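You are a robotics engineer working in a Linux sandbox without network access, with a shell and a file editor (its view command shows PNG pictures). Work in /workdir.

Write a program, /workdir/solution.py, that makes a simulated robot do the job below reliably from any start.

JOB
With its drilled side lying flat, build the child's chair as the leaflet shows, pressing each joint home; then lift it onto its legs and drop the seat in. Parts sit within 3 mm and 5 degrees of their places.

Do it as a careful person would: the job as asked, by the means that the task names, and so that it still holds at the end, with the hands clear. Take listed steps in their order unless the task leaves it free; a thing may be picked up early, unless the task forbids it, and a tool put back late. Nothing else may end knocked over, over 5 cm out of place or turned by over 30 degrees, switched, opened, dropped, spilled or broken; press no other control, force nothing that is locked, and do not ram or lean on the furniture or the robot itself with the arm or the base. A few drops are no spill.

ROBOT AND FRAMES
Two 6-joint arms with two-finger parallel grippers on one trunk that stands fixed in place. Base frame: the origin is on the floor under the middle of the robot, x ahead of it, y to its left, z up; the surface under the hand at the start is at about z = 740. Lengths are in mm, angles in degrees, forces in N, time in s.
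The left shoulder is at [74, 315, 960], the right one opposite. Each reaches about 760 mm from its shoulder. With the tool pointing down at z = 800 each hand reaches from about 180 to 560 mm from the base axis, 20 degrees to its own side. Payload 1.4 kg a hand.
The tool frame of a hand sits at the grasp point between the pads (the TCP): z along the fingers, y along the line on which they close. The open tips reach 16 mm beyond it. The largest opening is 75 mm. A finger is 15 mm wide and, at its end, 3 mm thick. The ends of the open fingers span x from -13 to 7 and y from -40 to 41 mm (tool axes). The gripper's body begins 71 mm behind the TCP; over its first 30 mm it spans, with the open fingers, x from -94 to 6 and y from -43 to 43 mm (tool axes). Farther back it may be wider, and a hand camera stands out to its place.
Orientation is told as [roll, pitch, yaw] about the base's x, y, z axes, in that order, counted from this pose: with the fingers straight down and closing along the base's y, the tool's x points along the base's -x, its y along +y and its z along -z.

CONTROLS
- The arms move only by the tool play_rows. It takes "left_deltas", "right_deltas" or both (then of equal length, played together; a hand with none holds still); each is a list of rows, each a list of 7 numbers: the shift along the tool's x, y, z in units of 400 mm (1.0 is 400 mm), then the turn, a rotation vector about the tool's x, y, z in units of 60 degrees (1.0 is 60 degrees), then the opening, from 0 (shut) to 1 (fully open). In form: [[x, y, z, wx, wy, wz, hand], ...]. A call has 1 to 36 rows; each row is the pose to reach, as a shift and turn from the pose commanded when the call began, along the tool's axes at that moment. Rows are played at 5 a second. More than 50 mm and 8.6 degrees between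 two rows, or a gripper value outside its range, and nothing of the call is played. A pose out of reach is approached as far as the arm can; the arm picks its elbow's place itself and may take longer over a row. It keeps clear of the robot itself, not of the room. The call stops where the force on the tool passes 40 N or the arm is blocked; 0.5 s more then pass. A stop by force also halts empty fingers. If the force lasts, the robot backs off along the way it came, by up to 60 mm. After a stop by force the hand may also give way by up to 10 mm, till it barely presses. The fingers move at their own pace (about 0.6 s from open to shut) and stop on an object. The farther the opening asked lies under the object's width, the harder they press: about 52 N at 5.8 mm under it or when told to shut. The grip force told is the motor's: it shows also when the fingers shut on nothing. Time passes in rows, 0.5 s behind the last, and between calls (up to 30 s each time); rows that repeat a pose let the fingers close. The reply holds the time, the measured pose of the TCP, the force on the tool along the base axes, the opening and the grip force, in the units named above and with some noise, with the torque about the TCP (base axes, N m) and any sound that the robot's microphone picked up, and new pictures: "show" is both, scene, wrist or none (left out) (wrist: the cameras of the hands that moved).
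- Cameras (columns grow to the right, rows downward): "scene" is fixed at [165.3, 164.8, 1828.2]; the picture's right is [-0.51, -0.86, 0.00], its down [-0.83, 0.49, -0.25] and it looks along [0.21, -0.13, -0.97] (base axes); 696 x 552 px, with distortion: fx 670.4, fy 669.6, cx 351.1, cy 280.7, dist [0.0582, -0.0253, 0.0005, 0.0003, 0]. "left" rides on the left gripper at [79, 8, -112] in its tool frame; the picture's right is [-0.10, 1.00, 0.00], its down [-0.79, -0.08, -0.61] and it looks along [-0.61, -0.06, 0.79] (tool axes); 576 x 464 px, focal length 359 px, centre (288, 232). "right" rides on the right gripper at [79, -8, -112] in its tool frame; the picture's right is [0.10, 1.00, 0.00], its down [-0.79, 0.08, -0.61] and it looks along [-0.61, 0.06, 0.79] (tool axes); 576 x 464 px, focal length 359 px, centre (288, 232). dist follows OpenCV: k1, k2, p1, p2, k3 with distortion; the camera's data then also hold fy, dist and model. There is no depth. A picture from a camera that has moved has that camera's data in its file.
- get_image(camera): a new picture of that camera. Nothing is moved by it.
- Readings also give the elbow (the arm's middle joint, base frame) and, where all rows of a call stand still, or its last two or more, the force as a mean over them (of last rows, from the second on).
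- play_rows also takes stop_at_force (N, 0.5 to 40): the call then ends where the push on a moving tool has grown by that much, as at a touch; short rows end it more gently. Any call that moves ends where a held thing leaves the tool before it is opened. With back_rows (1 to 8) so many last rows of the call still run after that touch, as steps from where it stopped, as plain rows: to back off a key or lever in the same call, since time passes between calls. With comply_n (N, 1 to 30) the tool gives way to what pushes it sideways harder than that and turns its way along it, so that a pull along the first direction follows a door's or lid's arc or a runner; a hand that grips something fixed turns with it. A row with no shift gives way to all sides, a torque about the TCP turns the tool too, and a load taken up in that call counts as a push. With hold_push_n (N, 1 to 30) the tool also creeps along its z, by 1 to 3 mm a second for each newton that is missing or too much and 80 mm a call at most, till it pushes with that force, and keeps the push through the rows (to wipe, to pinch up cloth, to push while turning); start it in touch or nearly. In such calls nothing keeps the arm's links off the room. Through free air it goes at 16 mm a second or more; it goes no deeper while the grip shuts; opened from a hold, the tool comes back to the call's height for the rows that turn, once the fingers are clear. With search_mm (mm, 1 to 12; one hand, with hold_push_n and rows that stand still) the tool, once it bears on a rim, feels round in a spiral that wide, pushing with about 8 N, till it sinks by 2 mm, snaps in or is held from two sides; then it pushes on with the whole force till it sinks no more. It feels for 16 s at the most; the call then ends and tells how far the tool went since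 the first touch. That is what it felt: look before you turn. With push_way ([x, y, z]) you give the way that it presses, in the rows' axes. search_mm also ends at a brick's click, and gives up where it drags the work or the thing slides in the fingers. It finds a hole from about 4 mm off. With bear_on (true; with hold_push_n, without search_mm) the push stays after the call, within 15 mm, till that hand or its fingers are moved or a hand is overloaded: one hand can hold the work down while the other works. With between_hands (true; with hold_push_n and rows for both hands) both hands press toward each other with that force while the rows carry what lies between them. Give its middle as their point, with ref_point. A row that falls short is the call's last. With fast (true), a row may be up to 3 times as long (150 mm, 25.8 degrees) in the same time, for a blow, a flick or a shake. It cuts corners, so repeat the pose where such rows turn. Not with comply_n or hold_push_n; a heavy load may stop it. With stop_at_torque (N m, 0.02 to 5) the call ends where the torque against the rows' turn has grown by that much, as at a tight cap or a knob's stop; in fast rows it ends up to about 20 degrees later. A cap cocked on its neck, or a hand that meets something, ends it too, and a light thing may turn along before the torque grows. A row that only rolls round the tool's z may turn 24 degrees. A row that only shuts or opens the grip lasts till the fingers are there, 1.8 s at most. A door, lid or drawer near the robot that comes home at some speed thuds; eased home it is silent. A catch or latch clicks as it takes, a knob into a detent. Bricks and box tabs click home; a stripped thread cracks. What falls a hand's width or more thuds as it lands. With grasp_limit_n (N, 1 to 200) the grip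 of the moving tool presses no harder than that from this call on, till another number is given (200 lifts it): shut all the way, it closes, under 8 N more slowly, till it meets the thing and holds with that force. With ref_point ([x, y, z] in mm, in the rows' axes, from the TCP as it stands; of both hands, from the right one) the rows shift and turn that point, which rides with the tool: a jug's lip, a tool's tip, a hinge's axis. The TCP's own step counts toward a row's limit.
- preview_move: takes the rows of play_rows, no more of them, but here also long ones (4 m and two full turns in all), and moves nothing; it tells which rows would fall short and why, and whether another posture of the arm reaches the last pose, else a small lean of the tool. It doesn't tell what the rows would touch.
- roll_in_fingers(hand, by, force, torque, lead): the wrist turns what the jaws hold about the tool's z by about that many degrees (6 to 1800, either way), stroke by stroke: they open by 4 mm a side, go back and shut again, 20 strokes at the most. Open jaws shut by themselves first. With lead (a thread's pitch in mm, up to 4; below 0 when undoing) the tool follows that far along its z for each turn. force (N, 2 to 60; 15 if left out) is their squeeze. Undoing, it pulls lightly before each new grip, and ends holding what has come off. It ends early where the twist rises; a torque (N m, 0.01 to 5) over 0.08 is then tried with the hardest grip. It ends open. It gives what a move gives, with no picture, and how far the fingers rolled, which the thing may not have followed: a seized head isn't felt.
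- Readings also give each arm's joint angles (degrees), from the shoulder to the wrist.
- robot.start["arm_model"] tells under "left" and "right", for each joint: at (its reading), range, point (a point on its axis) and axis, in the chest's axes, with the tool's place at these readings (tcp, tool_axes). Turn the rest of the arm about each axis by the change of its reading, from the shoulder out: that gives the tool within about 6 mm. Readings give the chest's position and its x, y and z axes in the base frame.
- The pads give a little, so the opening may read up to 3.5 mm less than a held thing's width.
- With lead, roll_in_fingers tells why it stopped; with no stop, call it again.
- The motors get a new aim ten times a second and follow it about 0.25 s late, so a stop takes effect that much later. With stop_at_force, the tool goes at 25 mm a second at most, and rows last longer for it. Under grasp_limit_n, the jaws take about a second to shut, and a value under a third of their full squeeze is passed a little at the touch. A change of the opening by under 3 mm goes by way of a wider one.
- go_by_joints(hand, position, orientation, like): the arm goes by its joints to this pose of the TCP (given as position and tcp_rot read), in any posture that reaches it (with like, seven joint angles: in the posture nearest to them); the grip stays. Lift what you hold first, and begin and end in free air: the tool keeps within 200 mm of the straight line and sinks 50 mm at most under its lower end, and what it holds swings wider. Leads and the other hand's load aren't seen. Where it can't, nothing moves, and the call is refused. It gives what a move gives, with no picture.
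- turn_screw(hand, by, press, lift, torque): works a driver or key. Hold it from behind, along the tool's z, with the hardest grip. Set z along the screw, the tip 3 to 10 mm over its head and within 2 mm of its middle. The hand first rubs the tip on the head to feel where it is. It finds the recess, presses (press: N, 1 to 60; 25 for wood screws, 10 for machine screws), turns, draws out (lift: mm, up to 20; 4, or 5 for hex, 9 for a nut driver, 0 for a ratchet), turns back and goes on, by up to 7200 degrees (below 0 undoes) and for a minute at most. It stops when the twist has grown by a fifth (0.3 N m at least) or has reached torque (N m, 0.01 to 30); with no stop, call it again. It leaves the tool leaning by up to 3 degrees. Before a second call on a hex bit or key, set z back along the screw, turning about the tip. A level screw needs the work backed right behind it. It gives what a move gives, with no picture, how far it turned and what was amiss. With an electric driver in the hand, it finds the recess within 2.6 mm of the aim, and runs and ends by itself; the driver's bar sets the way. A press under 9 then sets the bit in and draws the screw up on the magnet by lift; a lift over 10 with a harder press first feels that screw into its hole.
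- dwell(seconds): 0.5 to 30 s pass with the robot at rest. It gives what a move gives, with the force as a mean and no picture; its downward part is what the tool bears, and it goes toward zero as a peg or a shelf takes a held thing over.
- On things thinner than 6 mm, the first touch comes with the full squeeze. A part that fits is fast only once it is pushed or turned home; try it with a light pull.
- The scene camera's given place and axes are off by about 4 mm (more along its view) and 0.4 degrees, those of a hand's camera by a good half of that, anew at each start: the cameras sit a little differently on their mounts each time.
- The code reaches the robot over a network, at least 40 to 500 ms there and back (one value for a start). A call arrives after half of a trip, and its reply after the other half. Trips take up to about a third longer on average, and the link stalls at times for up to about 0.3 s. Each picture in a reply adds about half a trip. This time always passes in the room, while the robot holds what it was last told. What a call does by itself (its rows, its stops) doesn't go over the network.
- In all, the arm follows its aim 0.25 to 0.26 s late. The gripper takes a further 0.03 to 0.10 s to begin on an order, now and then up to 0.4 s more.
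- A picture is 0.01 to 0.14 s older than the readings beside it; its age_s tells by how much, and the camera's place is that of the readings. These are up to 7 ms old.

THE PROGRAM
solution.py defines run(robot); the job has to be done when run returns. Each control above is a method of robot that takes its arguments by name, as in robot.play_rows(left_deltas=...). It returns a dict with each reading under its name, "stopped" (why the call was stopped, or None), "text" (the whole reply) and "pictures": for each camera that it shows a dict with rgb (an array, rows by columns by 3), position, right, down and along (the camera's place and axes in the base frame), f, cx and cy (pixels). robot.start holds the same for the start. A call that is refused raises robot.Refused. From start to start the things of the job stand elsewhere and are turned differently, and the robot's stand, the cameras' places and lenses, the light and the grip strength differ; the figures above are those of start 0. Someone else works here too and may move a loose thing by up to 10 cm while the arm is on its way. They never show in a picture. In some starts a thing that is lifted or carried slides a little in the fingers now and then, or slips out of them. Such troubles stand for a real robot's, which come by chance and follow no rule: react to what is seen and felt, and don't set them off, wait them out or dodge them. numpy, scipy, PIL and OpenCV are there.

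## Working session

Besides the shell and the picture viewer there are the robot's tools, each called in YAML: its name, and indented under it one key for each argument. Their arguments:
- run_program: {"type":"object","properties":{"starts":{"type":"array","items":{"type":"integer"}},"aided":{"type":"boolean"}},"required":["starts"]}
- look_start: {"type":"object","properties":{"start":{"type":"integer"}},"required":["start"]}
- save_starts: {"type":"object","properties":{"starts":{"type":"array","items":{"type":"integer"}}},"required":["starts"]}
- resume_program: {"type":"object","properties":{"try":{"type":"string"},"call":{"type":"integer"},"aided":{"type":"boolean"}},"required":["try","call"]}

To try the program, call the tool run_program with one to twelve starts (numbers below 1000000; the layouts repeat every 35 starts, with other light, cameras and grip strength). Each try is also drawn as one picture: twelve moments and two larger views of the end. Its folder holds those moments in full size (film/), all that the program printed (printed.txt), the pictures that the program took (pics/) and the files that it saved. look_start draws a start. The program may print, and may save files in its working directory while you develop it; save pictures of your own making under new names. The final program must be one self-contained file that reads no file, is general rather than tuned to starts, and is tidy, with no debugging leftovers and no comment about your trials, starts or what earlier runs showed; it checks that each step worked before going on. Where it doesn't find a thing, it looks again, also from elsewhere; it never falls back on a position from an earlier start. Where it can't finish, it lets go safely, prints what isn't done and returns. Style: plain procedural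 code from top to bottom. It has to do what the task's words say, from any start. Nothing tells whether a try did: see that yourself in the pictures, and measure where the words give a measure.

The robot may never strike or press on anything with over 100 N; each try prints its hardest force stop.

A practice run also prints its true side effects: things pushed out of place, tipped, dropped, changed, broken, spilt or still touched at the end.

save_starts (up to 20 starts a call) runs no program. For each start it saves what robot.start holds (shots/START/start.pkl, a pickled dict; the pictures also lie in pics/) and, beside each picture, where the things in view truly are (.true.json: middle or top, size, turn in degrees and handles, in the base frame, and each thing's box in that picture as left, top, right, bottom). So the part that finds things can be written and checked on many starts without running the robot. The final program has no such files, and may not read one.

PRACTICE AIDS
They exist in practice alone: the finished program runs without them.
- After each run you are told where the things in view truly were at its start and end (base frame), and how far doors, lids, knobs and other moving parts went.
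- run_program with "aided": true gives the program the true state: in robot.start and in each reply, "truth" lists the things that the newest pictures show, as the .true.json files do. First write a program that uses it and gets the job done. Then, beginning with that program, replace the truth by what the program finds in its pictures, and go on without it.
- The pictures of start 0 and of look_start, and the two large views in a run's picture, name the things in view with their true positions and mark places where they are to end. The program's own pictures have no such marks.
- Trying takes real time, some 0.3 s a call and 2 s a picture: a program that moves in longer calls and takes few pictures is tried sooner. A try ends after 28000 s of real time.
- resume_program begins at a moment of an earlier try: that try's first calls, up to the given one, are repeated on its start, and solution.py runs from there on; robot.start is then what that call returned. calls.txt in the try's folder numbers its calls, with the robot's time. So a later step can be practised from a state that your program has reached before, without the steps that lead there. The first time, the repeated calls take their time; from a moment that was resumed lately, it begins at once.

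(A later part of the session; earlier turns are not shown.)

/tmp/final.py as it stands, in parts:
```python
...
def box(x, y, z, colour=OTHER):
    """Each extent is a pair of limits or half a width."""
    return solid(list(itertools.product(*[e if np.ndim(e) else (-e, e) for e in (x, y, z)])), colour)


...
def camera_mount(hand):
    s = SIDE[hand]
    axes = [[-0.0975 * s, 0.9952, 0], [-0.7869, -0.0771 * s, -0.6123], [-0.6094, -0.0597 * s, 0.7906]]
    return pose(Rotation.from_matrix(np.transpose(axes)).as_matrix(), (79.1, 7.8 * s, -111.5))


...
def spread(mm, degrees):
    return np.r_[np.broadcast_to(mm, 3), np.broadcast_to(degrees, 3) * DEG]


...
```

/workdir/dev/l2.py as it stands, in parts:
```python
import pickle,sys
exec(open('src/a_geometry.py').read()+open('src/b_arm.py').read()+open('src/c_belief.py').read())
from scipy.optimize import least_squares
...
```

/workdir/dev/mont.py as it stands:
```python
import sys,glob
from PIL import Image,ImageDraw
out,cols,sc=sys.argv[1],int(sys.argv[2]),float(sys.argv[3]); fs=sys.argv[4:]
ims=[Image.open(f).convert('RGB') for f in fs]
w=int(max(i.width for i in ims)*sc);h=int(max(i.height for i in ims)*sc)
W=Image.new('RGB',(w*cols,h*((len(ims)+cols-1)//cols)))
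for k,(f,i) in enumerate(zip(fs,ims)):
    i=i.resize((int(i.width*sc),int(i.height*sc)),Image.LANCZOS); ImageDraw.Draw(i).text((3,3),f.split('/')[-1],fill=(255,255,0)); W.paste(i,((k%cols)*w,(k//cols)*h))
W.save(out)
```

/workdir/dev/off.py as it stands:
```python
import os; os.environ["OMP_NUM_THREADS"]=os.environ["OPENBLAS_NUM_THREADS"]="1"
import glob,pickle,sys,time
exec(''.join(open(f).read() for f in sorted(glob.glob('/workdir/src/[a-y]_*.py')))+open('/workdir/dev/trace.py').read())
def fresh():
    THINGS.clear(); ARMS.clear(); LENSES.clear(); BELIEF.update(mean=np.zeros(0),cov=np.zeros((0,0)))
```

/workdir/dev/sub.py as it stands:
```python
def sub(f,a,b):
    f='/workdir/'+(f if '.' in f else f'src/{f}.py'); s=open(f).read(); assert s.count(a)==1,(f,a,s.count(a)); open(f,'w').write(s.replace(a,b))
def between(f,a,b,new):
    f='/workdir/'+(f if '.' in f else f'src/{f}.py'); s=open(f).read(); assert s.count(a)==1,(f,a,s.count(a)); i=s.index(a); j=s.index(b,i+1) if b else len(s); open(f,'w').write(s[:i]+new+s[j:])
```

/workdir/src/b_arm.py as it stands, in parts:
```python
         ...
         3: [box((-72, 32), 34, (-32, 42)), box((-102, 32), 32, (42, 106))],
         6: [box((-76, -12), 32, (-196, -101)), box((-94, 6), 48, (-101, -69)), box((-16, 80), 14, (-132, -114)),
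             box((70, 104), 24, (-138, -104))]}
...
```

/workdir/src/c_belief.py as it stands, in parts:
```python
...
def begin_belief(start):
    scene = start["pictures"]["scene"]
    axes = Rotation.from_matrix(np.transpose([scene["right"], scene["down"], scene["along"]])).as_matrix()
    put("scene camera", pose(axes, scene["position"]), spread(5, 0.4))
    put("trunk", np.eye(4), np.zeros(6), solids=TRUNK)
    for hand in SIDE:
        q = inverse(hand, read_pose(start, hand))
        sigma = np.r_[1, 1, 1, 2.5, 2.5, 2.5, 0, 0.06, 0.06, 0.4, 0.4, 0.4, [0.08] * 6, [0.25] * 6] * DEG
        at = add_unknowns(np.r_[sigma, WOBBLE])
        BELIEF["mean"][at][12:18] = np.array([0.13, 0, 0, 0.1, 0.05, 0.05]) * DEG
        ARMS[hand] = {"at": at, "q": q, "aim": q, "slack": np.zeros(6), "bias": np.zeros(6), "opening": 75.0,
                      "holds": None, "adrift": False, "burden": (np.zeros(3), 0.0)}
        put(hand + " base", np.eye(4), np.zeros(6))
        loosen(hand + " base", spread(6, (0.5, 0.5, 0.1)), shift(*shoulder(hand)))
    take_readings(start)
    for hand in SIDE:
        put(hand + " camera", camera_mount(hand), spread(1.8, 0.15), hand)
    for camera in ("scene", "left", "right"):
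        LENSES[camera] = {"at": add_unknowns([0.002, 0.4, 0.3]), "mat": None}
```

```bash
cd /workdir && cat dev/trace.py dev/pic.py dev/e13.py; ls runs/024_start46 | head -80; head -c 9000 runs/024_start46/notes.txt
```

```text
import pickle as _pk, time as _time
DEV={'n':0,'log':[],'draw':True,'out':None,'t':0}
np.set_printoptions(precision=2,suppress=True,linewidth=220)
def note(*a):
    if DEV['out'] is None: DEV['out']=open('notes.txt','w',buffering=1)
    print(f"[{DEV['t']:.0f}s c{len(DEV['log'])}]",*[(round(float(x),2) if isinstance(x,(float,np.floating)) else x) for x in a],file=DEV['out'])
def trace_view(view,shares):
    DEV['n']+=1
    note('  view',DEV['n'],view['camera'],len(shares),' '.join(f'{k}:{v:.2f}' for k,v in shares.items() if (v<.7 and THINGS[k]['parent']!='tray') or THINGS[k]['parent'] in ARMS))
    if not DEV['draw']: return
    names=[n for n in bodies() if THINGS[n]['solids'][0]['colour']!=OTHER]
    im=cv2.resize((255*(view['rgb']/255)**.7).astype('u1'),None,fx=1.5,fy=1.5,interpolation=cv2.INTER_CUBIC)[...,::-1].copy()
    if names:
        l=outline(view,names)
        if len(l['X']):
            t,g=find_edges(view,l['pixels'],l['normals'],l['kind'],3)
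            for p,ok in zip(l['pixels'],g&(abs(t)<1.5)): cv2.circle(im,tuple(int(x) for x in (((p+.5)*1.5-.5)*16)),14,(0,255,0) if ok else (0,0,255),-1,cv2.LINE_AA,4)
    cv2.imwrite(f"v{DEV['n']:03d}_{view['camera']}.jpg",im,[cv2.IMWRITE_JPEG_QUALITY,85])
def dump_state():
    return _pk.dumps(({k:{a:b for a,b in v.items() if a!='solids'} for k,v in THINGS.items()},{k:solid_key(v['solids']) for k,v in THINGS.items()},ARMS,LENSES,BELIEF,globals().get('JOB')))
def _named(): return dict(FRAME=FRAME,DOWEL=DOWEL,TRAY=TRAY,SEAT=SEAT,TRUNK=TRUNK,SEAT_STAND=SEAT_STAND,**{f'R{w}':v for w,v in RAILS.items()})
def solid_key(s):
    for k,v in _named().items():
        if s is v: return k
    return s
def load_state(b):
    t,s,a,l,be,j=_pk.loads(b); THINGS.clear(); THINGS.update(t); ARMS.update({h:dict({'adrift':False},**v) for h,v in a.items()}); LENSES.update(l); BELIEF.update(be)
    if j is not None: JOB.update(j)
    for k in t: THINGS[k]['solids']=_named()[s[k]] if isinstance(s[k],str) else s[k]
def checkpoint(tag=''):
    note('CHECKPOINT',tag); open(f"state{len(DEV['log']):04d}.pkl",'wb').write(dump_state())
class Logged:
    def __init__(s,r): s.r=r; s.start=r.start; s.Refused=r.Refused
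    def __getattr__(s,k):
        def f(**kw):
            r=getattr(s.r,k)(**kw); DEV['t']=r.get('time',DEV['t']); DEV['log'].append((k,kw,{a:b for a,b in r.items() if a!='pictures'}))
            if r.get('truth'): DEV['truth']=r['truth']
            ex=[l for l in r['text'].split('\n') if not l.startswith(('time','left_','right_','chest','left joints','right joints','stops so far'))]
            if ex and k!='get_image': note('   >>',' | '.join(ex))
            return r
        return f
def truth(name):
    T=where(name); key={'dowel':'dowel','lower':'left side','upper':'right side','seat':'drop-in','tray':'zzz'}.get(name.split()[0]) or {36:'pine',18:'thin',48:'wide'}[RAIL_WIDTHS[int(name[-1])]]
    c=[t for t in DEV.get('truth',[]) if key in t['name']]
    if not c: return '|-'
    t=min(c,key=lambda t:np.linalg.norm(t['centre']-T[:3,3]))
    if np.linalg.norm(t['centre']-T[:3,3])>30 and ' ' in name: return '|-'
    return f"|{name} T{[int(x) for x in t['centre']]} y{t['yaw']:.0f} t{t['tilt']} d{(T[:3,3]-t['centre']).round(1)}"
def resume(robot,path):
    load_state(open('/workdir/runs/'+path,'rb').read()); take_readings(robot.start)
exec(open('/workdir/dev/off.py').read())
import json
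os.makedirs('/tmp/t5',exist_ok=True); os.chdir('/tmp/t5')
def pic(R,f):
    p=json.load(open(f'/workdir/runs/{R}/pics/{f}.json')); p['rgb']=cv2.imread(f'/workdir/runs/{R}/pics/{f}.png')[...,::-1]; return make_view(f.split('_')[1],p)
def state(R,n,c=None):
    load_state(open(f'/workdir/runs/{R}/state{n:04d}.pkl','rb').read())
    if c: take_readings(pickle.load(open(f'/workdir/runs/{R}/log.pkl','rb'))[1][c-1][2])
def main(robot):
    import glob
    p=np.r_[robot.start['left_position'],robot.start['right_position']]; best=[]
    for R,n in RESUMES:
        r=_pk.load(open(f'/workdir/runs/{R}/log.pkl','rb'))[1][n-1][2]
        best.append((np.abs(p-np.array(list(r['left_position'])+list(r['right_position']))).max(),R,n))
    _,R,n=min(best); note('resuming',R,n,_)
    resume(robot,f'{R}/state{n:04d}.pkl')
    for s in [(stand_up,),(drop_seat_in,)]:
        note('STEP',s[0].__name__,s[1:])
        JOB['setbacks']=0
        s[0](robot)
        checkpoint(s[0].__name__)
    for h in SIDE: park(robot,h)
    track(picture(robot,'scene'))
RESUMES=[('022_start0',472),('022_start7',504)]
calls.txt
film
film.png
log.pkl
notes.txt
pics
printed.txt
solution.py
state0020.pkl
state0028.pkl
state0029.pkl
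state0044.pkl
state0059.pkl
state0074.pkl
state0089.pkl
state0104.pkl
state0105.pkl
survey.pkl
v001_scene.jpg
v002_right.jpg
v003_left.jpg
v004_right.jpg
v005_left.jpg
v006_left.jpg
v007_left.jpg
v008_right.jpg
v009_left.jpg
v010_right.jpg
v011_right.jpg
v012_left.jpg
v013_right.jpg
v014_right.jpg
v015_left.jpg
v016_left.jpg
v017_right.jpg
v018_left.jpg
v019_left.jpg
v020_left.jpg
v021_left.jpg
v022_left.jpg
v023_scene.jpg
v024_left.jpg
v025_left.jpg
v026_left.jpg
v027_left.jpg
v028_left.jpg
v029_left.jpg
v030_left.jpg
v031_scene.jpg
v032_left.jpg
v033_left.jpg
v034_left.jpg
v035_left.jpg
v036_left.jpg
v037_left.jpg
v038_left.jpg
v039_left.jpg
v040_left.jpg
v041_left.jpg
v042_left.jpg
v043_left.jpg
v044_left.jpg
v045_scene.jpg
v046_left.jpg
v047_left.jpg
v048_left.jpg
v049_left.jpg
v050_left.jpg
v051_left.jpg
v052_left.jpg
v053_left.jpg
v054_left.jpg
v055_left.jpg
v056_left.jpg
v057_left.jpg
v058_left.jpg
v059_scene.jpg
v060_left.jpg
v061_left.jpg
v062_left.jpg
[37s c8]     cand seat [ 569.27 -236.84  809.  ] 0.16 1.15 15769.31 0.99
[37s c8]     cand seat [ 567.29 -229.77  809.  ] 83.52 1.17 12015.16 0.76
[37s c8]     cand seat [ 569.36 -233.88  809.  ] 98.32 1.21 12252.64 0.77
[37s c8]     cand seat [ 568.92 -236.02  809.  ] -179.88 1.12 15153.9 0.95
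[37s c8]     cand seat [ 568.63 -235.92  809.  ] -179.64 1.12 15152.61 0.95
[37s c8]     cand seat [ 564.77 -243.27  809.  ] -85.96 1.19 12059.77 0.76
[37s c8]     cand seat [ 564.27 -244.28  809.  ] -86.08 1.2 12033.48 0.76
[37s c8]     cand seat [ 569.78 -236.82  809.  ] -0.06 1.15 15778.78 0.99
[37s c8]     cand lower [370.22  30.77 749.  ] -0.14 1.2 8317.66 0.89
[37s c8]     cand lower [373.73 300.66 749.  ] -4.13 0.91 9191.18 0.88
[37s c8]     cand lower [253.65 -90.06 749.  ] 90.17 0.51 674.53 0.09
[37s c8]     cand lower [278.7  -89.46 749.  ] 103.84 0.44 -398.41 -0.04
[37s c8]     cand lower [249.   -88.09 749.  ] 88.93 0.36 599.02 0.09
[37s c8]     cand lower [255.   -88.38 749.  ] 91.81 0.63 672.05 0.09
[37s c8]     cand lower [310.39 -90.94 749.  ] 90.98 0.49 -3306.42 -0.37
[37s c8]     cand lower [318.   305.05 749.  ] 175.89 0.8 3537.82 0.34
[37s c8]     cand lower [313.32  30.06 749.  ] 179.58 0.59 81.82 0.01
[37s c8]     cand lower [314.76  29.43 749.  ] -179.53 0.67 185.23 0.02
[37s c8]     cand lower [317.16 304.33 749.  ] 176.23 0.65 3559.93 0.35
[37s c8]     cand lower [ 311.82 -207.28  749.  ] -92.57 0.52 1197.61 0.13
[37s c8]     cand lower [ 253.72 -145.94  749.  ] -89.92 0.5 -189.53 -0.04
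[37s c8]     cand lower [ 313.97 -148.55  749.  ] -91.11 0.47 -3368.71 -0.38
[37s c8]     cand lower [ 406.95 -208.54  749.  ] -97.02 0.45 188.51 0.02
[37s c8]     cand lower [ 256.5  -207.92  749.  ] -89.41 0.43 1905.22 0.37
[37s c8]     cand lower [ 251.1  -146.86  749.  ] -88.47 0.6 -246.36 -0.05
[37s c8]     cand lower [ 312.25 -208.23  749.  ] -92.06 0.52 1198.74 0.13
[37s c8]     cand lower [ 315.76 -145.42  749.  ] -91.25 0.49 -3398.39 -0.38
[37s c8]     cand lower [ 334.73 -208.17  749.  ] -85.14 0.45 411.6 0.05
[37s c8]     cand lower [ 251.69 -208.12  749.  ] -91.82 0.43 1867.22 0.36
[37s c8]     cand lower [374.   301.06 749.  ] -4.02 1.19 9191.0 0.88
[37s c8]     cand lower [369.92  31.23 749.  ] -0.04 1.04 8301.49 0.89
[37s c8]     cand upper [370.    31.47 749.  ] 0.0 1.2 8291.06 0.89
[37s c8]     cand upper [255.69 -89.45 749.  ] 90.99 0.51 681.41 0.09
[37s c8]     cand upper [305.81 -90.82 749.  ] 91.7 0.44 -3234.96 -0.36
[37s c8]     cand upper [252.93 -88.49 749.  ] 89.74 0.36 667.71 0.09
[37s c8]     cand upper [249.73 -86.8  749.  ] 90.92 0.63 599.85 0.09
[37s c8]     cand upper [305.3 -90.  749. ] 90.37 0.49 -3296.66 -0.37
[37s c8]     cand upper [314.73  30.06 749.  ] 179.98 0.59 162.8 0.02
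[37s c8]     cand upper [313.57  31.24 749.  ] -179.58 0.67 138.43 0.02
[37s c8]     cand upper [ 312.44 -208.25  749.  ] -92.84 0.52 1217.39 0.14
[37s c8]     cand upper [ 254.11 -147.45  749.  ] -89.12 0.5 -222.41 -0.04
[37s c8]     cand upper [ 311.41 -149.85  749.  ] -92.07 0.47 -3410.49 -0.38
[37s c8]     cand upper [ 314.27 -208.17  749.  ] -93.11 0.45 1171.31 0.13
[37s c8]     cand upper [ 255.22 -207.38  749.  ] -89.82 0.43 1891.28 0.37
[37s c8]     cand upper [ 252.19 -147.42  749.  ] -88.61 0.6 -236.9 -0.05
[37s c8]     cand upper [ 310.61 -209.59  749.  ] -93.37 0.52 1218.1 0.14
[37s c8]     cand upper [ 314.65 -146.    749.  ] -91.32 0.49 -3384.22 -0.38
[37s c8]     cand upper [ 312.42 -207.92  749.  ] -91.51 0.45 1212.02 0.14
[37s c8]     cand upper [ 255.52 -206.73  749.  ] -89.8 0.43 1900.21 0.37
[37s c8]     cand upper [369.99  30.42 749.  ] -0.33 1.04 8319.99 0.9
[37s c8]   view 1 scene 3 
[37s c8]   view 2 right 3 
[37s c8]   view 3 left 3 
[37s c8]   view 4 right 3 
[37s c8]   view 5 left 3 lower:0.69
[37s c8]   view 6 left 3 lower:0.57
[37s c8]   view 7 left 1 
[37s c8]   view 8 right 3 
[37s c8]   view 9 left 2 
[37s c8]   view 10 right 2 
[37s c8]   view 11 right 2 
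[37s c8]   view 12 left 3 
[37s c8]   view 13 right 1 
[37s c8]   view 14 right 1 
[37s c8]   view 15 left 0 
[37s c8]   view 16 left 0 
[37s c8]   view 17 right 0 
[37s c8]     cand tray [491.74 374.73 740.  ] 0.0 1.36 31576.82 0.9
[37s c8]     cand rail 4 [ 306.98 -315.41  764.  ] 177.72 1.19 16624.23 0.77
[37s c8]     cand rail 4 [ 281.22 -385.67  764.  ] 167.85 1.13 23009.02 0.83
[37s c8]     cand rail 5 [ 308.32 -315.46  764.  ] 177.77 1.19 16653.81 0.77
[37s c8]     cand rail 0 [ 316.57 -165.31  758.  ] -1.09 0.93 17128.54 0.86
[37s c8]     cand rail 0 [ 276.74 -113.08  758.  ] 0.52 0.83 16157.81 0.88
[37s c8]     cand rail 0 [ 316.54 -164.91  758.  ] -1.0 0.66 17193.94 0.87
[37s c8]     cand rail 1 [ 275.91 -113.02  758.  ] 0.26 0.83 15652.05 0.86
[37s c8]     cand rail 2 [ 366.7  -242.82  749.  ] -1.33 1.23 13710.51 0.87
[37s c8]     cand rail 2 [ 310.02 -206.45  749.  ] 0.07 1.14 15291.83 0.94
[37s c8]     cand rail 3 [ 365.51 -242.64  749.  ] -0.79 1.25 13613.81 0.87
[37s c8] plugs 0.97 0.0
[37s c8] tray [np.float64(0.6213676273029682), np.float64(0.29787901425691243)]
[37s c8] edge 144.0 [(542, -760), (308, -740), (858, -580), (858, -560), (858, -420), (858, -280), (858, -140), (704, -80), (648, -60), (648, 0), (648, 140), (650, 280), (858, 360), (858, 420), (144, -900), (144, 566)] -584.0
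[37s c8] STEP lay_out_side ()
[37s c8] plan lower left 1.01 [-0. -0. -1.] [-28. -23.  11.] [-50.  49.  86.  42.  -0.  40.] [-51.  48.  87.  42.  -0.  39.]
[74s c10]   view 18 left 2 
[77s c11] ease left [ 0.59 -0.23  0.94] [-0.01  0.03 -0.29  0.26  0.03  0.06] bias [ 0.   -0.01  0.08 -0.07 -0.01 -0.02] F [ 2.  -2.4 -1.2]
[77s c11]   view 19 left 2 
[77s c11] doubt [0.13 0.34 0.43]
[81s c12] ease left [0.23 0.   0.46] [-0.08 -0.09  0.03 -0.04 -0.08 -0.  ] bias [ 0.01  0.    0.08 -0.07  0.   -0.02] F [ 0.3 -0.9  0.8]
[82s c13] grasped lower 35.5 |lower T[376, 37, 749] y-90 t0 d[-4.4 -5.1 -0. ]
[84s c14]   view 20 left 2 lower:0.60
[84s c14] lifted |lower T[375, 37, 779] y-90 t0 d[-2.5 -3.4  6.4] [343.25   9.75 796.11] [-3.6  5.1 -2.8] (array([ -0.34, -17.04,  11.11]), np.float64(2.3426923680000007))
[87s c15]   view 21 left 2 lower:0.90
[87s c15] hover [-2.06  0.71 32.22 -2.66 -0.14  0.4 ] |lower T[381, 35, 779] y-90 t2 d[-3.1 -1.9  2.2]
[90s c16] ease left [ 1.22 -0.46  1.28] [-0.01 -0.15 -0.09 -0.04 -0.01  0.18] bias [ 0.02  0.11  0.14 -0.04  0.01 -0.14] F [-0.4  0.7 -2. ]
[93s c17] ease left [0.38 0.6  1.98] [ 0.07 -0.32  0.07  0.17  0.07  0.06] bias [ 0.02  0.11  0.14 -0.04  0.01 -0.14] F [ 2. -2. -1.]
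[93s c17] down [ 0.34  0.6   1.92 -0.1   0.03  0.07] |lower T[384, 35, 749] y-90 t0 d[-3.7 -2.   1.9]
[95s c18] ease left [-0.14  0.16 -0.19] [-0.05 -0.01  0.07 -0.08 -0.02 -0.09] bias [ 0.01  0.    0.08 -0.07  0.   -0.02] F [ 0.4 -1.2  0.1]
[99s c20]   view 22 left 0 
[99s c20] SETBACK lay_out_side () lower is not where it was
[99s c20] CHECKPOINT setback
[99s c20] REVIEW ['lower']
[104s c22]   view 23 scene 22 rail 2:0.69
[110s c23]   view 24 left 0 
[110s c23]     cand lower [380.04  30.23 749.  ] -0.74 1.21 8321.24 0.87
[110s c23]     cand lower [325.3   30.13 749.  ] -179.91 0.59 204.15 0.02
[110s c23]     cand lower [323.59  29.55 749.  ] -179.99 0.69 297.81 0.03
[110s c23]     cand lower [381.01  31.01 749.  ] 0.18 1.05 8479.76 0.88
[120s c24]   view 25 left 0 
[120s c24] found again lower False [381.58  30.61 749.  ] [380.04  30.23 749.  ] |lower T[384, 35, 749] y-90 t0 d[-4.  -4.8  0. ]
[123s c25]   view 26 left 0 
[123s c25]     cand lower [381.28  30.61 749.  ] -0.01 0.69 8491.58 0.88
[123s c25]     cand lower [380.81  30.7  749.  ] 0.11 0.49 8517.0 0.89
[123s c25]     cand lower [325.42  30.86 749.  ] 179.67 0.59 240.08 0.03
[123s c25]     cand lower [323.08  31.06 749.  ] 179.64 0.69 226.51 0.03
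[123s c25]     cand lower [382.08  29.55 749.  ] -0.4 0.61 8360.64 0.87
[123s c25]     cand lower [381.55  29.92 749.  ] -0.07 0.56 8487.97 0.9
[138s c26]   view 27 left 0 
[138s c26] found again lower False [381.58  30.61 749.  ] [381.28  30.61 749.  ] |lower T[384, 35, 749] y-90 t0 d[-2.7 -4.4  0. ]
[140s c27]   view 28 left 0 
[140s c27]     cand lower [382.02  30.31 749.  ] -0.22 0.69 8472.12 0.89
[140s c27]     cand lower [381.37  29.82 749.  ] -0.35 0.49 8465.12 0.88
[140s c27]     cand lower [325.04  30.09 749.  ] -179.79 0.59 208.71 0.02
[140s c27]     cand lower [327.31  30.97 749.  ] 179.92 0.69 113.18 0.01
[140s c27]     cand lower [380.73  30.5  749.  ] 0.0 0.61 8498.0 0.89
[140s c27]     cand lower [381.43  30.3  749.  ] -0.32 0.56 8458.27 0.88
[155s c28]   view 29 left 0 
[155s c28] found again lower False [381.58  30.61 749.  ] [382.02  30.31 749.  ] |lower T[384, 35, 749] y-90 t0 d[-2.  -4.7  0. ]
[155s c28] CHECKPOINT lay_out_side
[155s c28] STEP fit_dowel (5, False)
[155s c28] plan dowel 0 left 0.36 [ 0.57  0.   -0.82] [-4.59  0.   24.55] [  5.  21. 134. -12.   2.   4.] [-38.  62.  57.  23.  -5.  -7.]
[159s c29]   view 30 left 0 
[159s c29] SETBACK fit_dowel (5, False) dowel 0 is not where it was
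[159s c29] CHECKPOINT setb
```

```bash
cd /workdir && R=runs/024_start46; python3 dev/mont.py v/m.png 3 0.6 $R/v018_left.jpg $R/v019_left.jpg $R/v020_left.jpg $R/v021_left.jpg $R/v022_left.jpg $R/v024_left.jpg; cat dev/off.py; python3 - <<'F'
import pickle
for n in (20,28):
    t,s,a,l,be,j=pickle.load(open(f'/workdir/runs/024_start46/state{n:04d}.pkl','rb'))
    print({k:v['mat'] for k,v in l.items()})
F
```

```text
import os; os.environ["OMP_NUM_THREADS"]=os.environ["OPENBLAS_NUM_THREADS"]="1"
import glob,pickle,sys,time
exec(''.join(open(f).read() for f in sorted(glob.glob('/workdir/src/[a-y]_*.py')))+open('/workdir/dev/trace.py').read())
def fresh():
    THINGS.clear(); ARMS.clear(); LENSES.clear(); BELIEF.update(mean=np.zeros(0),cov=np.zeros((0,0)))
{'scene': array([ 4.484139  , -0.14089179,  0.11733699], dtype=float32), 'left': array([ 4.440576  , -0.11432219,  0.15145111], dtype=float32), 'right': array([ 4.7282434 , -0.1089499 ,  0.14920974], dtype=float32)}
{'scene': array([ 4.4870267 , -0.14087105,  0.1174674 ], dtype=float32), 'left': array([ 4.4643974 , -0.11612821,  0.15374184], dtype=float32), 'right': array([ 4.7282434 , -0.1089499 ,  0.14920974], dtype=float32)}
```

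View /workdir/v/m.png

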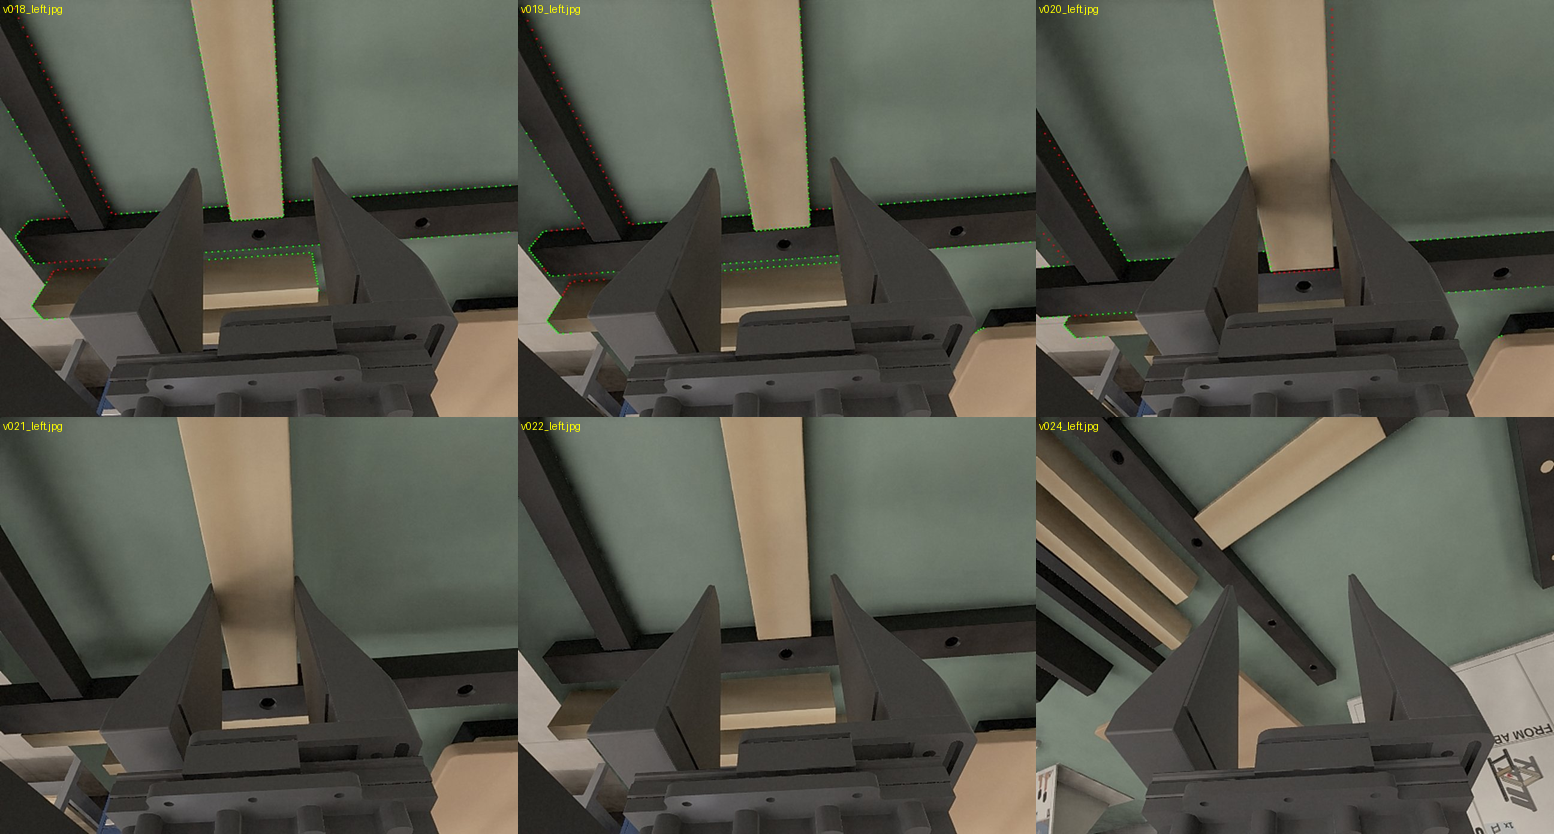

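```bash
cd /workdir && python3 - <<'F'
import pickle,glob,numpy as np
np.set_printoptions(precision=2,suppress=True,linewidth=200)
for d in sorted(glob.glob('runs/024_*'))+sorted(glob.glob('runs/022_*')):
    fs=sorted(glob.glob(d+'/state*.pkl'))
    for f in (fs[0],fs[len(fs)//2],fs[-1]):
        t,s,a,l,be,j=pickle.load(open(f,'rb'))
        print(f,t['left camera']['T'][:3,3],t['right camera']['T'][:3,3],be['mean'][l['left']['at']],be['mean'][l['right']['at']])
F
python3 - <<'F'
import json,glob
for d in sorted(glob.glob('/workdir/runs/024_*')):
    for c in ('left','right'):
        f=sorted(glob.glob(d+f'/pics/*_{c}.json'))[0]
        j=json.load(open(f)); print(d[-8:],c,{k:v for k,v in j.items() if k in('f','fy','cx','cy','dist')})
F
```

```text
runs/024_start37/state0020.pkl [  78.55    8.46 -108.93] [  82.18   -7.54 -112.91] [-0.   -0.27 -0.2 ] [-0.   -0.24 -0.32]
runs/024_start37/state0347.pkl [  78.31    8.26 -108.92] [  82.17   -7.76 -112.82] [-0.   -0.35 -0.16] [-0.   -0.29 -0.21]
runs/024_start37/state0570.pkl [  78.32    8.3  -108.91] [  82.16   -7.7  -112.84] [ 0.   -0.38 -0.18] [-0.   -0.32 -0.22]
runs/024_start41/state0020.pkl [  81.73   11.55 -112.21] [  81.71   -6.48 -113.35] [ 0.   -0.36 -0.14] [-0.   -0.29 -0.22]
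runs/024_start41/state0170.pkl [  81.63   11.34 -112.26] [  81.65   -6.4  -113.38] [-0.   -0.45 -0.16] [-0.   -0.31 -0.2 ]
runs/024_start41/state0211.pkl [  81.65   11.39 -112.36] [  81.6    -6.44 -113.55] [-0.   -0.46 -0.15] [-0.   -0.32 -0.19]
runs/024_start43/state0008.pkl [  77.25    7.52 -109.18] [  74.38   -5.49 -109.25] [ 0.   -0.5   0.03] [-0.   -0.25 -0.24]
runs/024_start43/state0343.pkl [  77.36    7.18 -109.28] [  74.33   -5.61 -109.04] [-0.   -0.61 -0.1 ] [-0.   -0.28 -0.16]
runs/024_start43/state0577.pkl [  77.4     7.11 -109.29] [  74.35   -5.46 -109.18] [ 0.   -0.65 -0.1 ] [-0.   -0.32 -0.18]
runs/024_start46/state0020.pkl [  80.01    8.89 -114.65] [  84.98   -7.98 -115.7 ] [ 0.   -0.23 -0.21] [-0.   -0.31 -0.22]
runs/024_start46/state0059.pkl [  80.01    8.88 -114.65] [  84.98   -7.98 -115.7 ] [ 0.   -0.24 -0.21] [-0.   -0.31 -0.22]
runs/024_start46/state0105.pkl [  80.01    8.88 -114.65] [  84.98   -7.98 -115.7 ] [ 0.   -0.24 -0.21] [-0.   -0.31 -0.21]
runs/024_start48/state0008.pkl [  76.07    8.37 -111.58] [  78.9    -7.58 -114.75] [-0.   -0.23 -0.2 ] [-0.   -0.35 -0.22]
runs/024_start48/state0348.pkl [  75.87    8.4  -111.83] [  78.96   -7.42 -114.82] [-0.   -0.32 -0.15] [-0.   -0.4  -0.17]
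runs/024_start48/state0515.pkl [  75.87    8.41 -111.93] [  79.     -7.33 -114.96] [ 0.   -0.33 -0.17] [-0.   -0.41 -0.17]
runs/024_start50/state0020.pkl [  79.23    4.89 -114.35] [  79.75   -7.49 -116.78] [ 0.   -0.42 -0.08] [-0.   -0.32 -0.23]
runs/024_start50/state0383.pkl [  79.16    4.71 -114.44] [  79.91   -7.61 -116.76] [-0.  -0.5 -0.1] [-0.   -0.35 -0.17]
runs/024_start50/state0573.pkl [  79.15    4.7  -114.5 ] [  79.95   -7.66 -116.97] [-0.   -0.51 -0.11] [-0.   -0.38 -0.18]
runs/024_start52/state0020.pkl [  78.79    8.33 -107.16] [  81.59   -6.9  -114.63] [ 0.   -0.41 -0.08] [-0.   -0.41 -0.13]
runs/024_start52/state0345.pkl [  78.77    8.35 -107.04] [  81.76   -7.17 -114.7 ] [-0.   -0.5  -0.13] [-0.   -0.44 -0.11]
runs/024_start52/state0496.pkl [  78.77    8.47 -107.13] [  81.78   -7.16 -114.82] [-0.   -0.51 -0.14] [-0.   -0.45 -0.12]
runs/024_start55/state0008.pkl [  83.12    5.9  -113.26] [  81.19   -7.07 -114.5 ] [-0.   -0.48 -0.02] [-0.   -0.22 -0.26]
runs/024_start55/state0145.pkl [  83.17    5.81 -113.26] [  81.14   -7.06 -114.39] [-0.   -0.57 -0.11] [-0.   -0.3  -0.21]
runs/024_start55/state0180.pkl [  83.17    5.84 -113.27] [  81.16   -7.07 -114.38] [-0.   -0.57 -0.11] [-0.   -0.33 -0.19]
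runs/022_start0/state0008.pkl [  80.94    8.96 -113.36] [  77.17   -8.71 -111.05] [-0.   -0.46 -0.09] [-0.   -0.36 -0.23]
runs/022_start0/state0378.pkl [  81.07    8.93 -113.62] [  77.24   -8.81 -111.23] [-0.   -0.58 -0.12] [-0.   -0.45 -0.16]
runs/022_start0/state0512.pkl [  81.06    8.84 -113.74] [  77.25   -8.78 -111.29] [ 0.   -0.61 -0.12] [-0.   -0.46 -0.15]
runs/022_start16/state0008.pkl [  77.26    7.28 -108.04] [  82.42   -5.92 -112.46] [-0.   -0.32 -0.14] [-0.   -0.29 -0.27]
runs/022_start16/state0140.pkl [  77.26    7.15 -108.12] [  82.39   -5.9  -112.48] [-0.   -0.41 -0.14] [-0.   -0.3  -0.25]
runs/022_start16/state0299.pkl [  77.25    7.12 -108.15] [  82.48   -5.98 -112.74] [-0.   -0.41 -0.14] [ 0.   -0.31 -0.22]
runs/022_start32/state0008.pkl [  83.86    8.92 -113.41] [  77.94   -5.34 -113.95] [-0.   -0.26 -0.23] [-0.   -0.35 -0.22]
runs/022_start32/state0373.pkl [  83.75    9.   -113.42] [  77.95   -5.19 -113.96] [-0.   -0.32 -0.2 ] [-0.   -0.4  -0.14]
runs/022_start32/state0514.pkl [  83.75    9.18 -113.6 ] [  77.98   -5.19 -113.96] [ 0.   -0.33 -0.21] [ 0.   -0.42 -0.14]
runs/022_start7/state0008.pkl [  80.06    9.07 -113.88] [  76.63   -7.36 -109.92] [-0.   -0.37 -0.07] [-0.   -0.41 -0.18]
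runs/022_start7/state0426.pkl [  79.98    9.02 -113.96] [  76.67   -7.56 -109.98] [-0.   -0.48 -0.12] [-0.   -0.48 -0.09]
runs/022_start7/state0591.pkl [  79.99    9.02 -113.96] [  76.67   -7.56 -109.99] [-0.   -0.48 -0.12] [-0.   -0.51 -0.12]
_start37 left {'f': 359.1, 'cx': 288.0, 'cy': 232.0}
_start37 right {'f': 359.1, 'cx': 288.0, 'cy': 232.0}
_start41 left {'f': 359.1, 'cx': 288.0, 'cy': 232.0}
_start41 right {'f': 359.1, 'cx': 288.0, 'cy': 232.0}
_start43 left {'f': 359.1, 'cx': 288.0, 'cy': 232.0}
_start43 right {'f': 359.1, 'cx': 288.0, 'cy': 232.0}
_start46 left {'f': 359.1, 'cx': 288.0, 'cy': 232.0}
_start46 right {'f': 359.1, 'cx': 288.0, 'cy': 232.0}
_start48 left {'f': 359.1, 'cx': 288.0, 'cy': 232.0}
_start48 right {'f': 359.1, 'cx': 288.0, 'cy': 232.0}
_start50 left {'f': 359.1, 'cx': 288.0, 'cy': 232.0}
_start50 right {'f': 359.1, 'cx': 288.0, 'cy': 232.0}
_start52 left {'f': 359.1, 'cx': 288.0, 'cy': 232.0}
_start52 right {'f': 359.1, 'cx': 288.0, 'cy': 232.0}
_start55 left {'f': 359.1, 'cx': 288.0, 'cy': 232.0}
_start55 right {'f': 359.1, 'cx': 288.0, 'cy': 232.0}
```

```bash
cd /workdir && python3 - <<'F'
exec(open('/workdir/dev/sub.py').read())
sub('b_arm','box((-16, 80), 14, (-132, -114))','box((-16, 100), 14, (-132, -114))')
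sub('c_belief','camera_mount(hand), spread(1.8, 0.15)','camera_mount(hand), spread(2.3, 0.15)')
F
for s in 41 55; do echo == $s; grep -v -E " ease |view|cand" runs/024_start$s/notes.txt | tail -42 | cut -c1-200; done; python3 dev/mont.py v/m.png 2 0.9 $(ls runs/024_start41/v*_scene.jpg | tail -1) $(ls runs/024_start55/v*_scene.jpg | tail -1)
```

```text
== 41
[526s c170] CHECKPOINT fit_rail
[526s c170] STEP fit_rail (2,)
[526s c170] plan rail 2 right 1.01 [1. 0. 0.] [-11.   0.   0.] [-37.  44.  95.  38.  -1. -36.] [  6.  36. 111.  31.  -2.   4.]
[542s c172] doubt [0.4  0.11 0.28]
[546s c174] grasped rail 2 16.9 |-
[548s c175] lifted |- [ 377.61 -264.15  796.4 ] [-0.4  0.5 -0.6] (array([ 0.37,  0.31, 10.98]), np.float64(0.384912))
[554s c176] hover [-42.89  -3.58   0.51  -0.26  -0.16  -0.08] |-
[559s c178] down [-1.35  1.25  0.14 -0.09 -0.16  0.43] |-
[563s c180] plan rail 2 right 0.93 [ 0.71  0.   -0.71] [-11.   0.  60.] [  80.   29.   98.   42.   42. -102.] [-61.  25. 141. -14. -40. -51.]
[569s c182] doubt [0.43 0.11 0.23]
[574s c184] grasped rail 2 17.0 |-
[576s c185] lifted |- [ 289.25 -545.6   808.29] [-0.1  0.2 -1.9] (array([-34.13,  -0.29,  50.19]), np.float64(0.384912))
[597s c190] look [0.67 2.3  0.5 ] [0.26 0.44 0.32] |- |lower T[404, -10, 749] y-90 t0 d[-3.5 -1.2  0. ]
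[599s c192] look [ 0.16 -0.14  0.07] [0.21 0.36 0.27] |- |lower T[404, -10, 749] y-90 t0 d[-3.5 -1.2  0. ]
[602s c193] entered [ 1.25 -0.44  8.97] |-
[605s c194] entered [ 0.46  0.3  -2.29] |-
[609s c196]    >> heard: snap
[609s c196] press 8 [-0.09 -1.79  6.33] [274.49  85.77 925.17]
[614s c199] left ['snap'] [-0.16 -0.1  -0.06  0.04 -0.03 -0.25] |- |lower T[404, -10, 749] y-90 t0 d[-3.9 -1.2  0.1]
[614s c199] CHECKPOINT fit_rail
[614s c199] STEP fit_rail (3,)
[614s c199] REVIEW ['rail 4']
[640s c205] found again rail 4 True [ 435.96 -455.17  763.49] [ 434.63 -454.88  764.  ] |-
[640s c205] SETBACK fit_rail (3,) no arm can take rail 3 to its dowel
[640s c205] CHECKPOINT setback
[640s c205] REVIEW []
[657s c207] SETBACK fit_rail (3,) no arm can take rail 3 to its dowel
[657s c207] CHECKPOINT setback
[657s c207] REVIEW []
[657s c208] SETBACK fit_rail (3,) no arm can take rail 3 to its dowel
[657s c208] CHECKPOINT setback
[657s c208] REVIEW []
[657s c209] SETBACK fit_rail (3,) no arm can take rail 3 to its dowel
[657s c209] CHECKPOINT setback
[657s c209] REVIEW []
[657s c210] SETBACK fit_rail (3,) no arm can take rail 3 to its dowel
[657s c210] CHECKPOINT setback
[657s c210] REVIEW []
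[657s c211] SETBACK fit_rail (3,) no arm can take rail 3 to its dowel
[657s c211] CHECKPOINT setback
[657s c211] wall 959.97 cpu 194.48
[657s c211] CHECKPOINT end
== 55
[437s c142]    >> heard: snap
[437s c142] press 8 [-0.64 -0.06  6.75] [377.1   67.46 896.94]
[442s c145] left ['snap'] [-0.02  0.02 -0.02  0.05  0.   -0.09] |rail 0 T[379, 68, 868] y92 t0 d[-0.1 -0.6 -0.3] |lower T[410, -27, 749] y-88 t0 d[-0.4 -0.9 -0.1]
[442s c145] CHECKPOINT fit_rail
[442s c145] STEP fit_rail (1,)
[442s c145] plan rail 1 right 0.99 [1. 0. 0.] [-2.  0.  0.] [-38.  46.  91.  41.   1. -57.] [ 20.  26. 130.  24.   0.  19.]
[465s c148] doubt [0.5  0.11 0.35]
[469s c150] grasped rail 1 17.2 |rail 1 T[295, -202, 758] y-88 t90 d[-1.   0.5  0.1]
[472s c151] lifted |rail 1 T[294, -202, 796] y-88 t90 d[-1.  -0.  -0.2] [ 293.81 -202.05  797.89] [ 0.2  0.5 -0.8] (array([0.91, 0.03, 2.12]), np.float64(0.769824))
[479s c152] hover [-42.99   1.58  -3.27   0.07   0.5    0.57] |rail 1 T[359, -576, 801] y-70 t90 d[-3.  -1.6  0.1]
[484s c154] down [-0.83  0.65 -1.76 -0.23  0.08  0.01] |rail 1 T[358, -575, 759] y-70 t90 d[-3.7 -2.3 -0.1]
[488s c156] plan rail 1 right 1.01 [ 1.    0.   -0.09] [-2.  0. 90.] [ 48.  -5. 159. -58.  46.   7.] [-65.  36. 111.  31.  -4.  96.]
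[499s c158] doubt [0.31 0.17 0.47]
[503s c160] grasped rail 1 17.6 |rail 1 T[358, -575, 758] y-70 t90 d[-2.7 -1.4  0.1]
[506s c161] lifted |rail 1 T[357, -574, 804] y-70 t90 d[-1.5 -0.7  0.4] [ 271.45 -605.2   807.23] [ 0.3 -0.1 -1.7] (array([88.92, -0.2 , 10.41]), np.float64(0.769824))
[526s c166] look [0.09 0.55 0.09] [0.97 0.86 0.99] |rail 1 T[385, -124, 899] y92 t0 d[-0.3 -0.   0.1] |lower T[410, -27, 749] y-88 t0 d[-0.3 -0.9 -0.1]
[528s c167] entered [ 0.49 -1.54  9.32] |rail 1 T[385, -125, 884] y92 t0 d[-0.1 -1.1  0.3]
[531s c168] entered [ 0.16 -0.05 -1.84] |rail 1 T[385, -124, 873] y92 t0 d[-0.4 -0.7  0.1]
[536s c170]    >> heard: snap
[536s c170] press 8 [1.53 2.07 5.01] [ 381.44 -125.2   954.88]
[541s c173] left ['snap'] [-0.03 -0.02 -0.04  0.04 -0.   -0.39] |rail 1 T[385, -125, 868] y92 t0 d[-1.5  0.1 -0.1] |lower T[410, -28, 749] y-88 t0 d[-1.  -0.3 -0.1]
[541s c173] CHECKPOINT fit_rail
[541s c173] STEP fit_rail (2,)
[541s c173] SETBACK fit_rail (2,) no arm can take rail 2 to its dowel
[541s c173] CHECKPOINT setback
[541s c173] REVIEW []
[562s c176] SETBACK fit_rail (2,) no arm can take rail 2 to its dowel
[562s c176] CHECKPOINT setback
[562s c176] REVIEW []
[562s c177] SETBACK fit_rail (2,) no arm can take rail 2 to its dowel
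[562s c177] CHECKPOINT setback
[562s c177] REVIEW []
[562s c178] SETBACK fit_rail (2,) no arm can take rail 2 to its dowel
[562s c178] CHECKPOINT setback
[562s c178] REVIEW []
[562s c179] SETBACK fit_rail (2,) no arm can take rail 2 to its dowel
[562s c179] CHECKPOINT setback
[562s c179] REVIEW []
[562s c180] SETBACK fit_rail (2,) no arm can take rail 2 to its dowel
[562s c180] CHECKPOINT setback
[562s c180] wall 828.2 cpu 149.31
[562s c180] CHECKPOINT end
```

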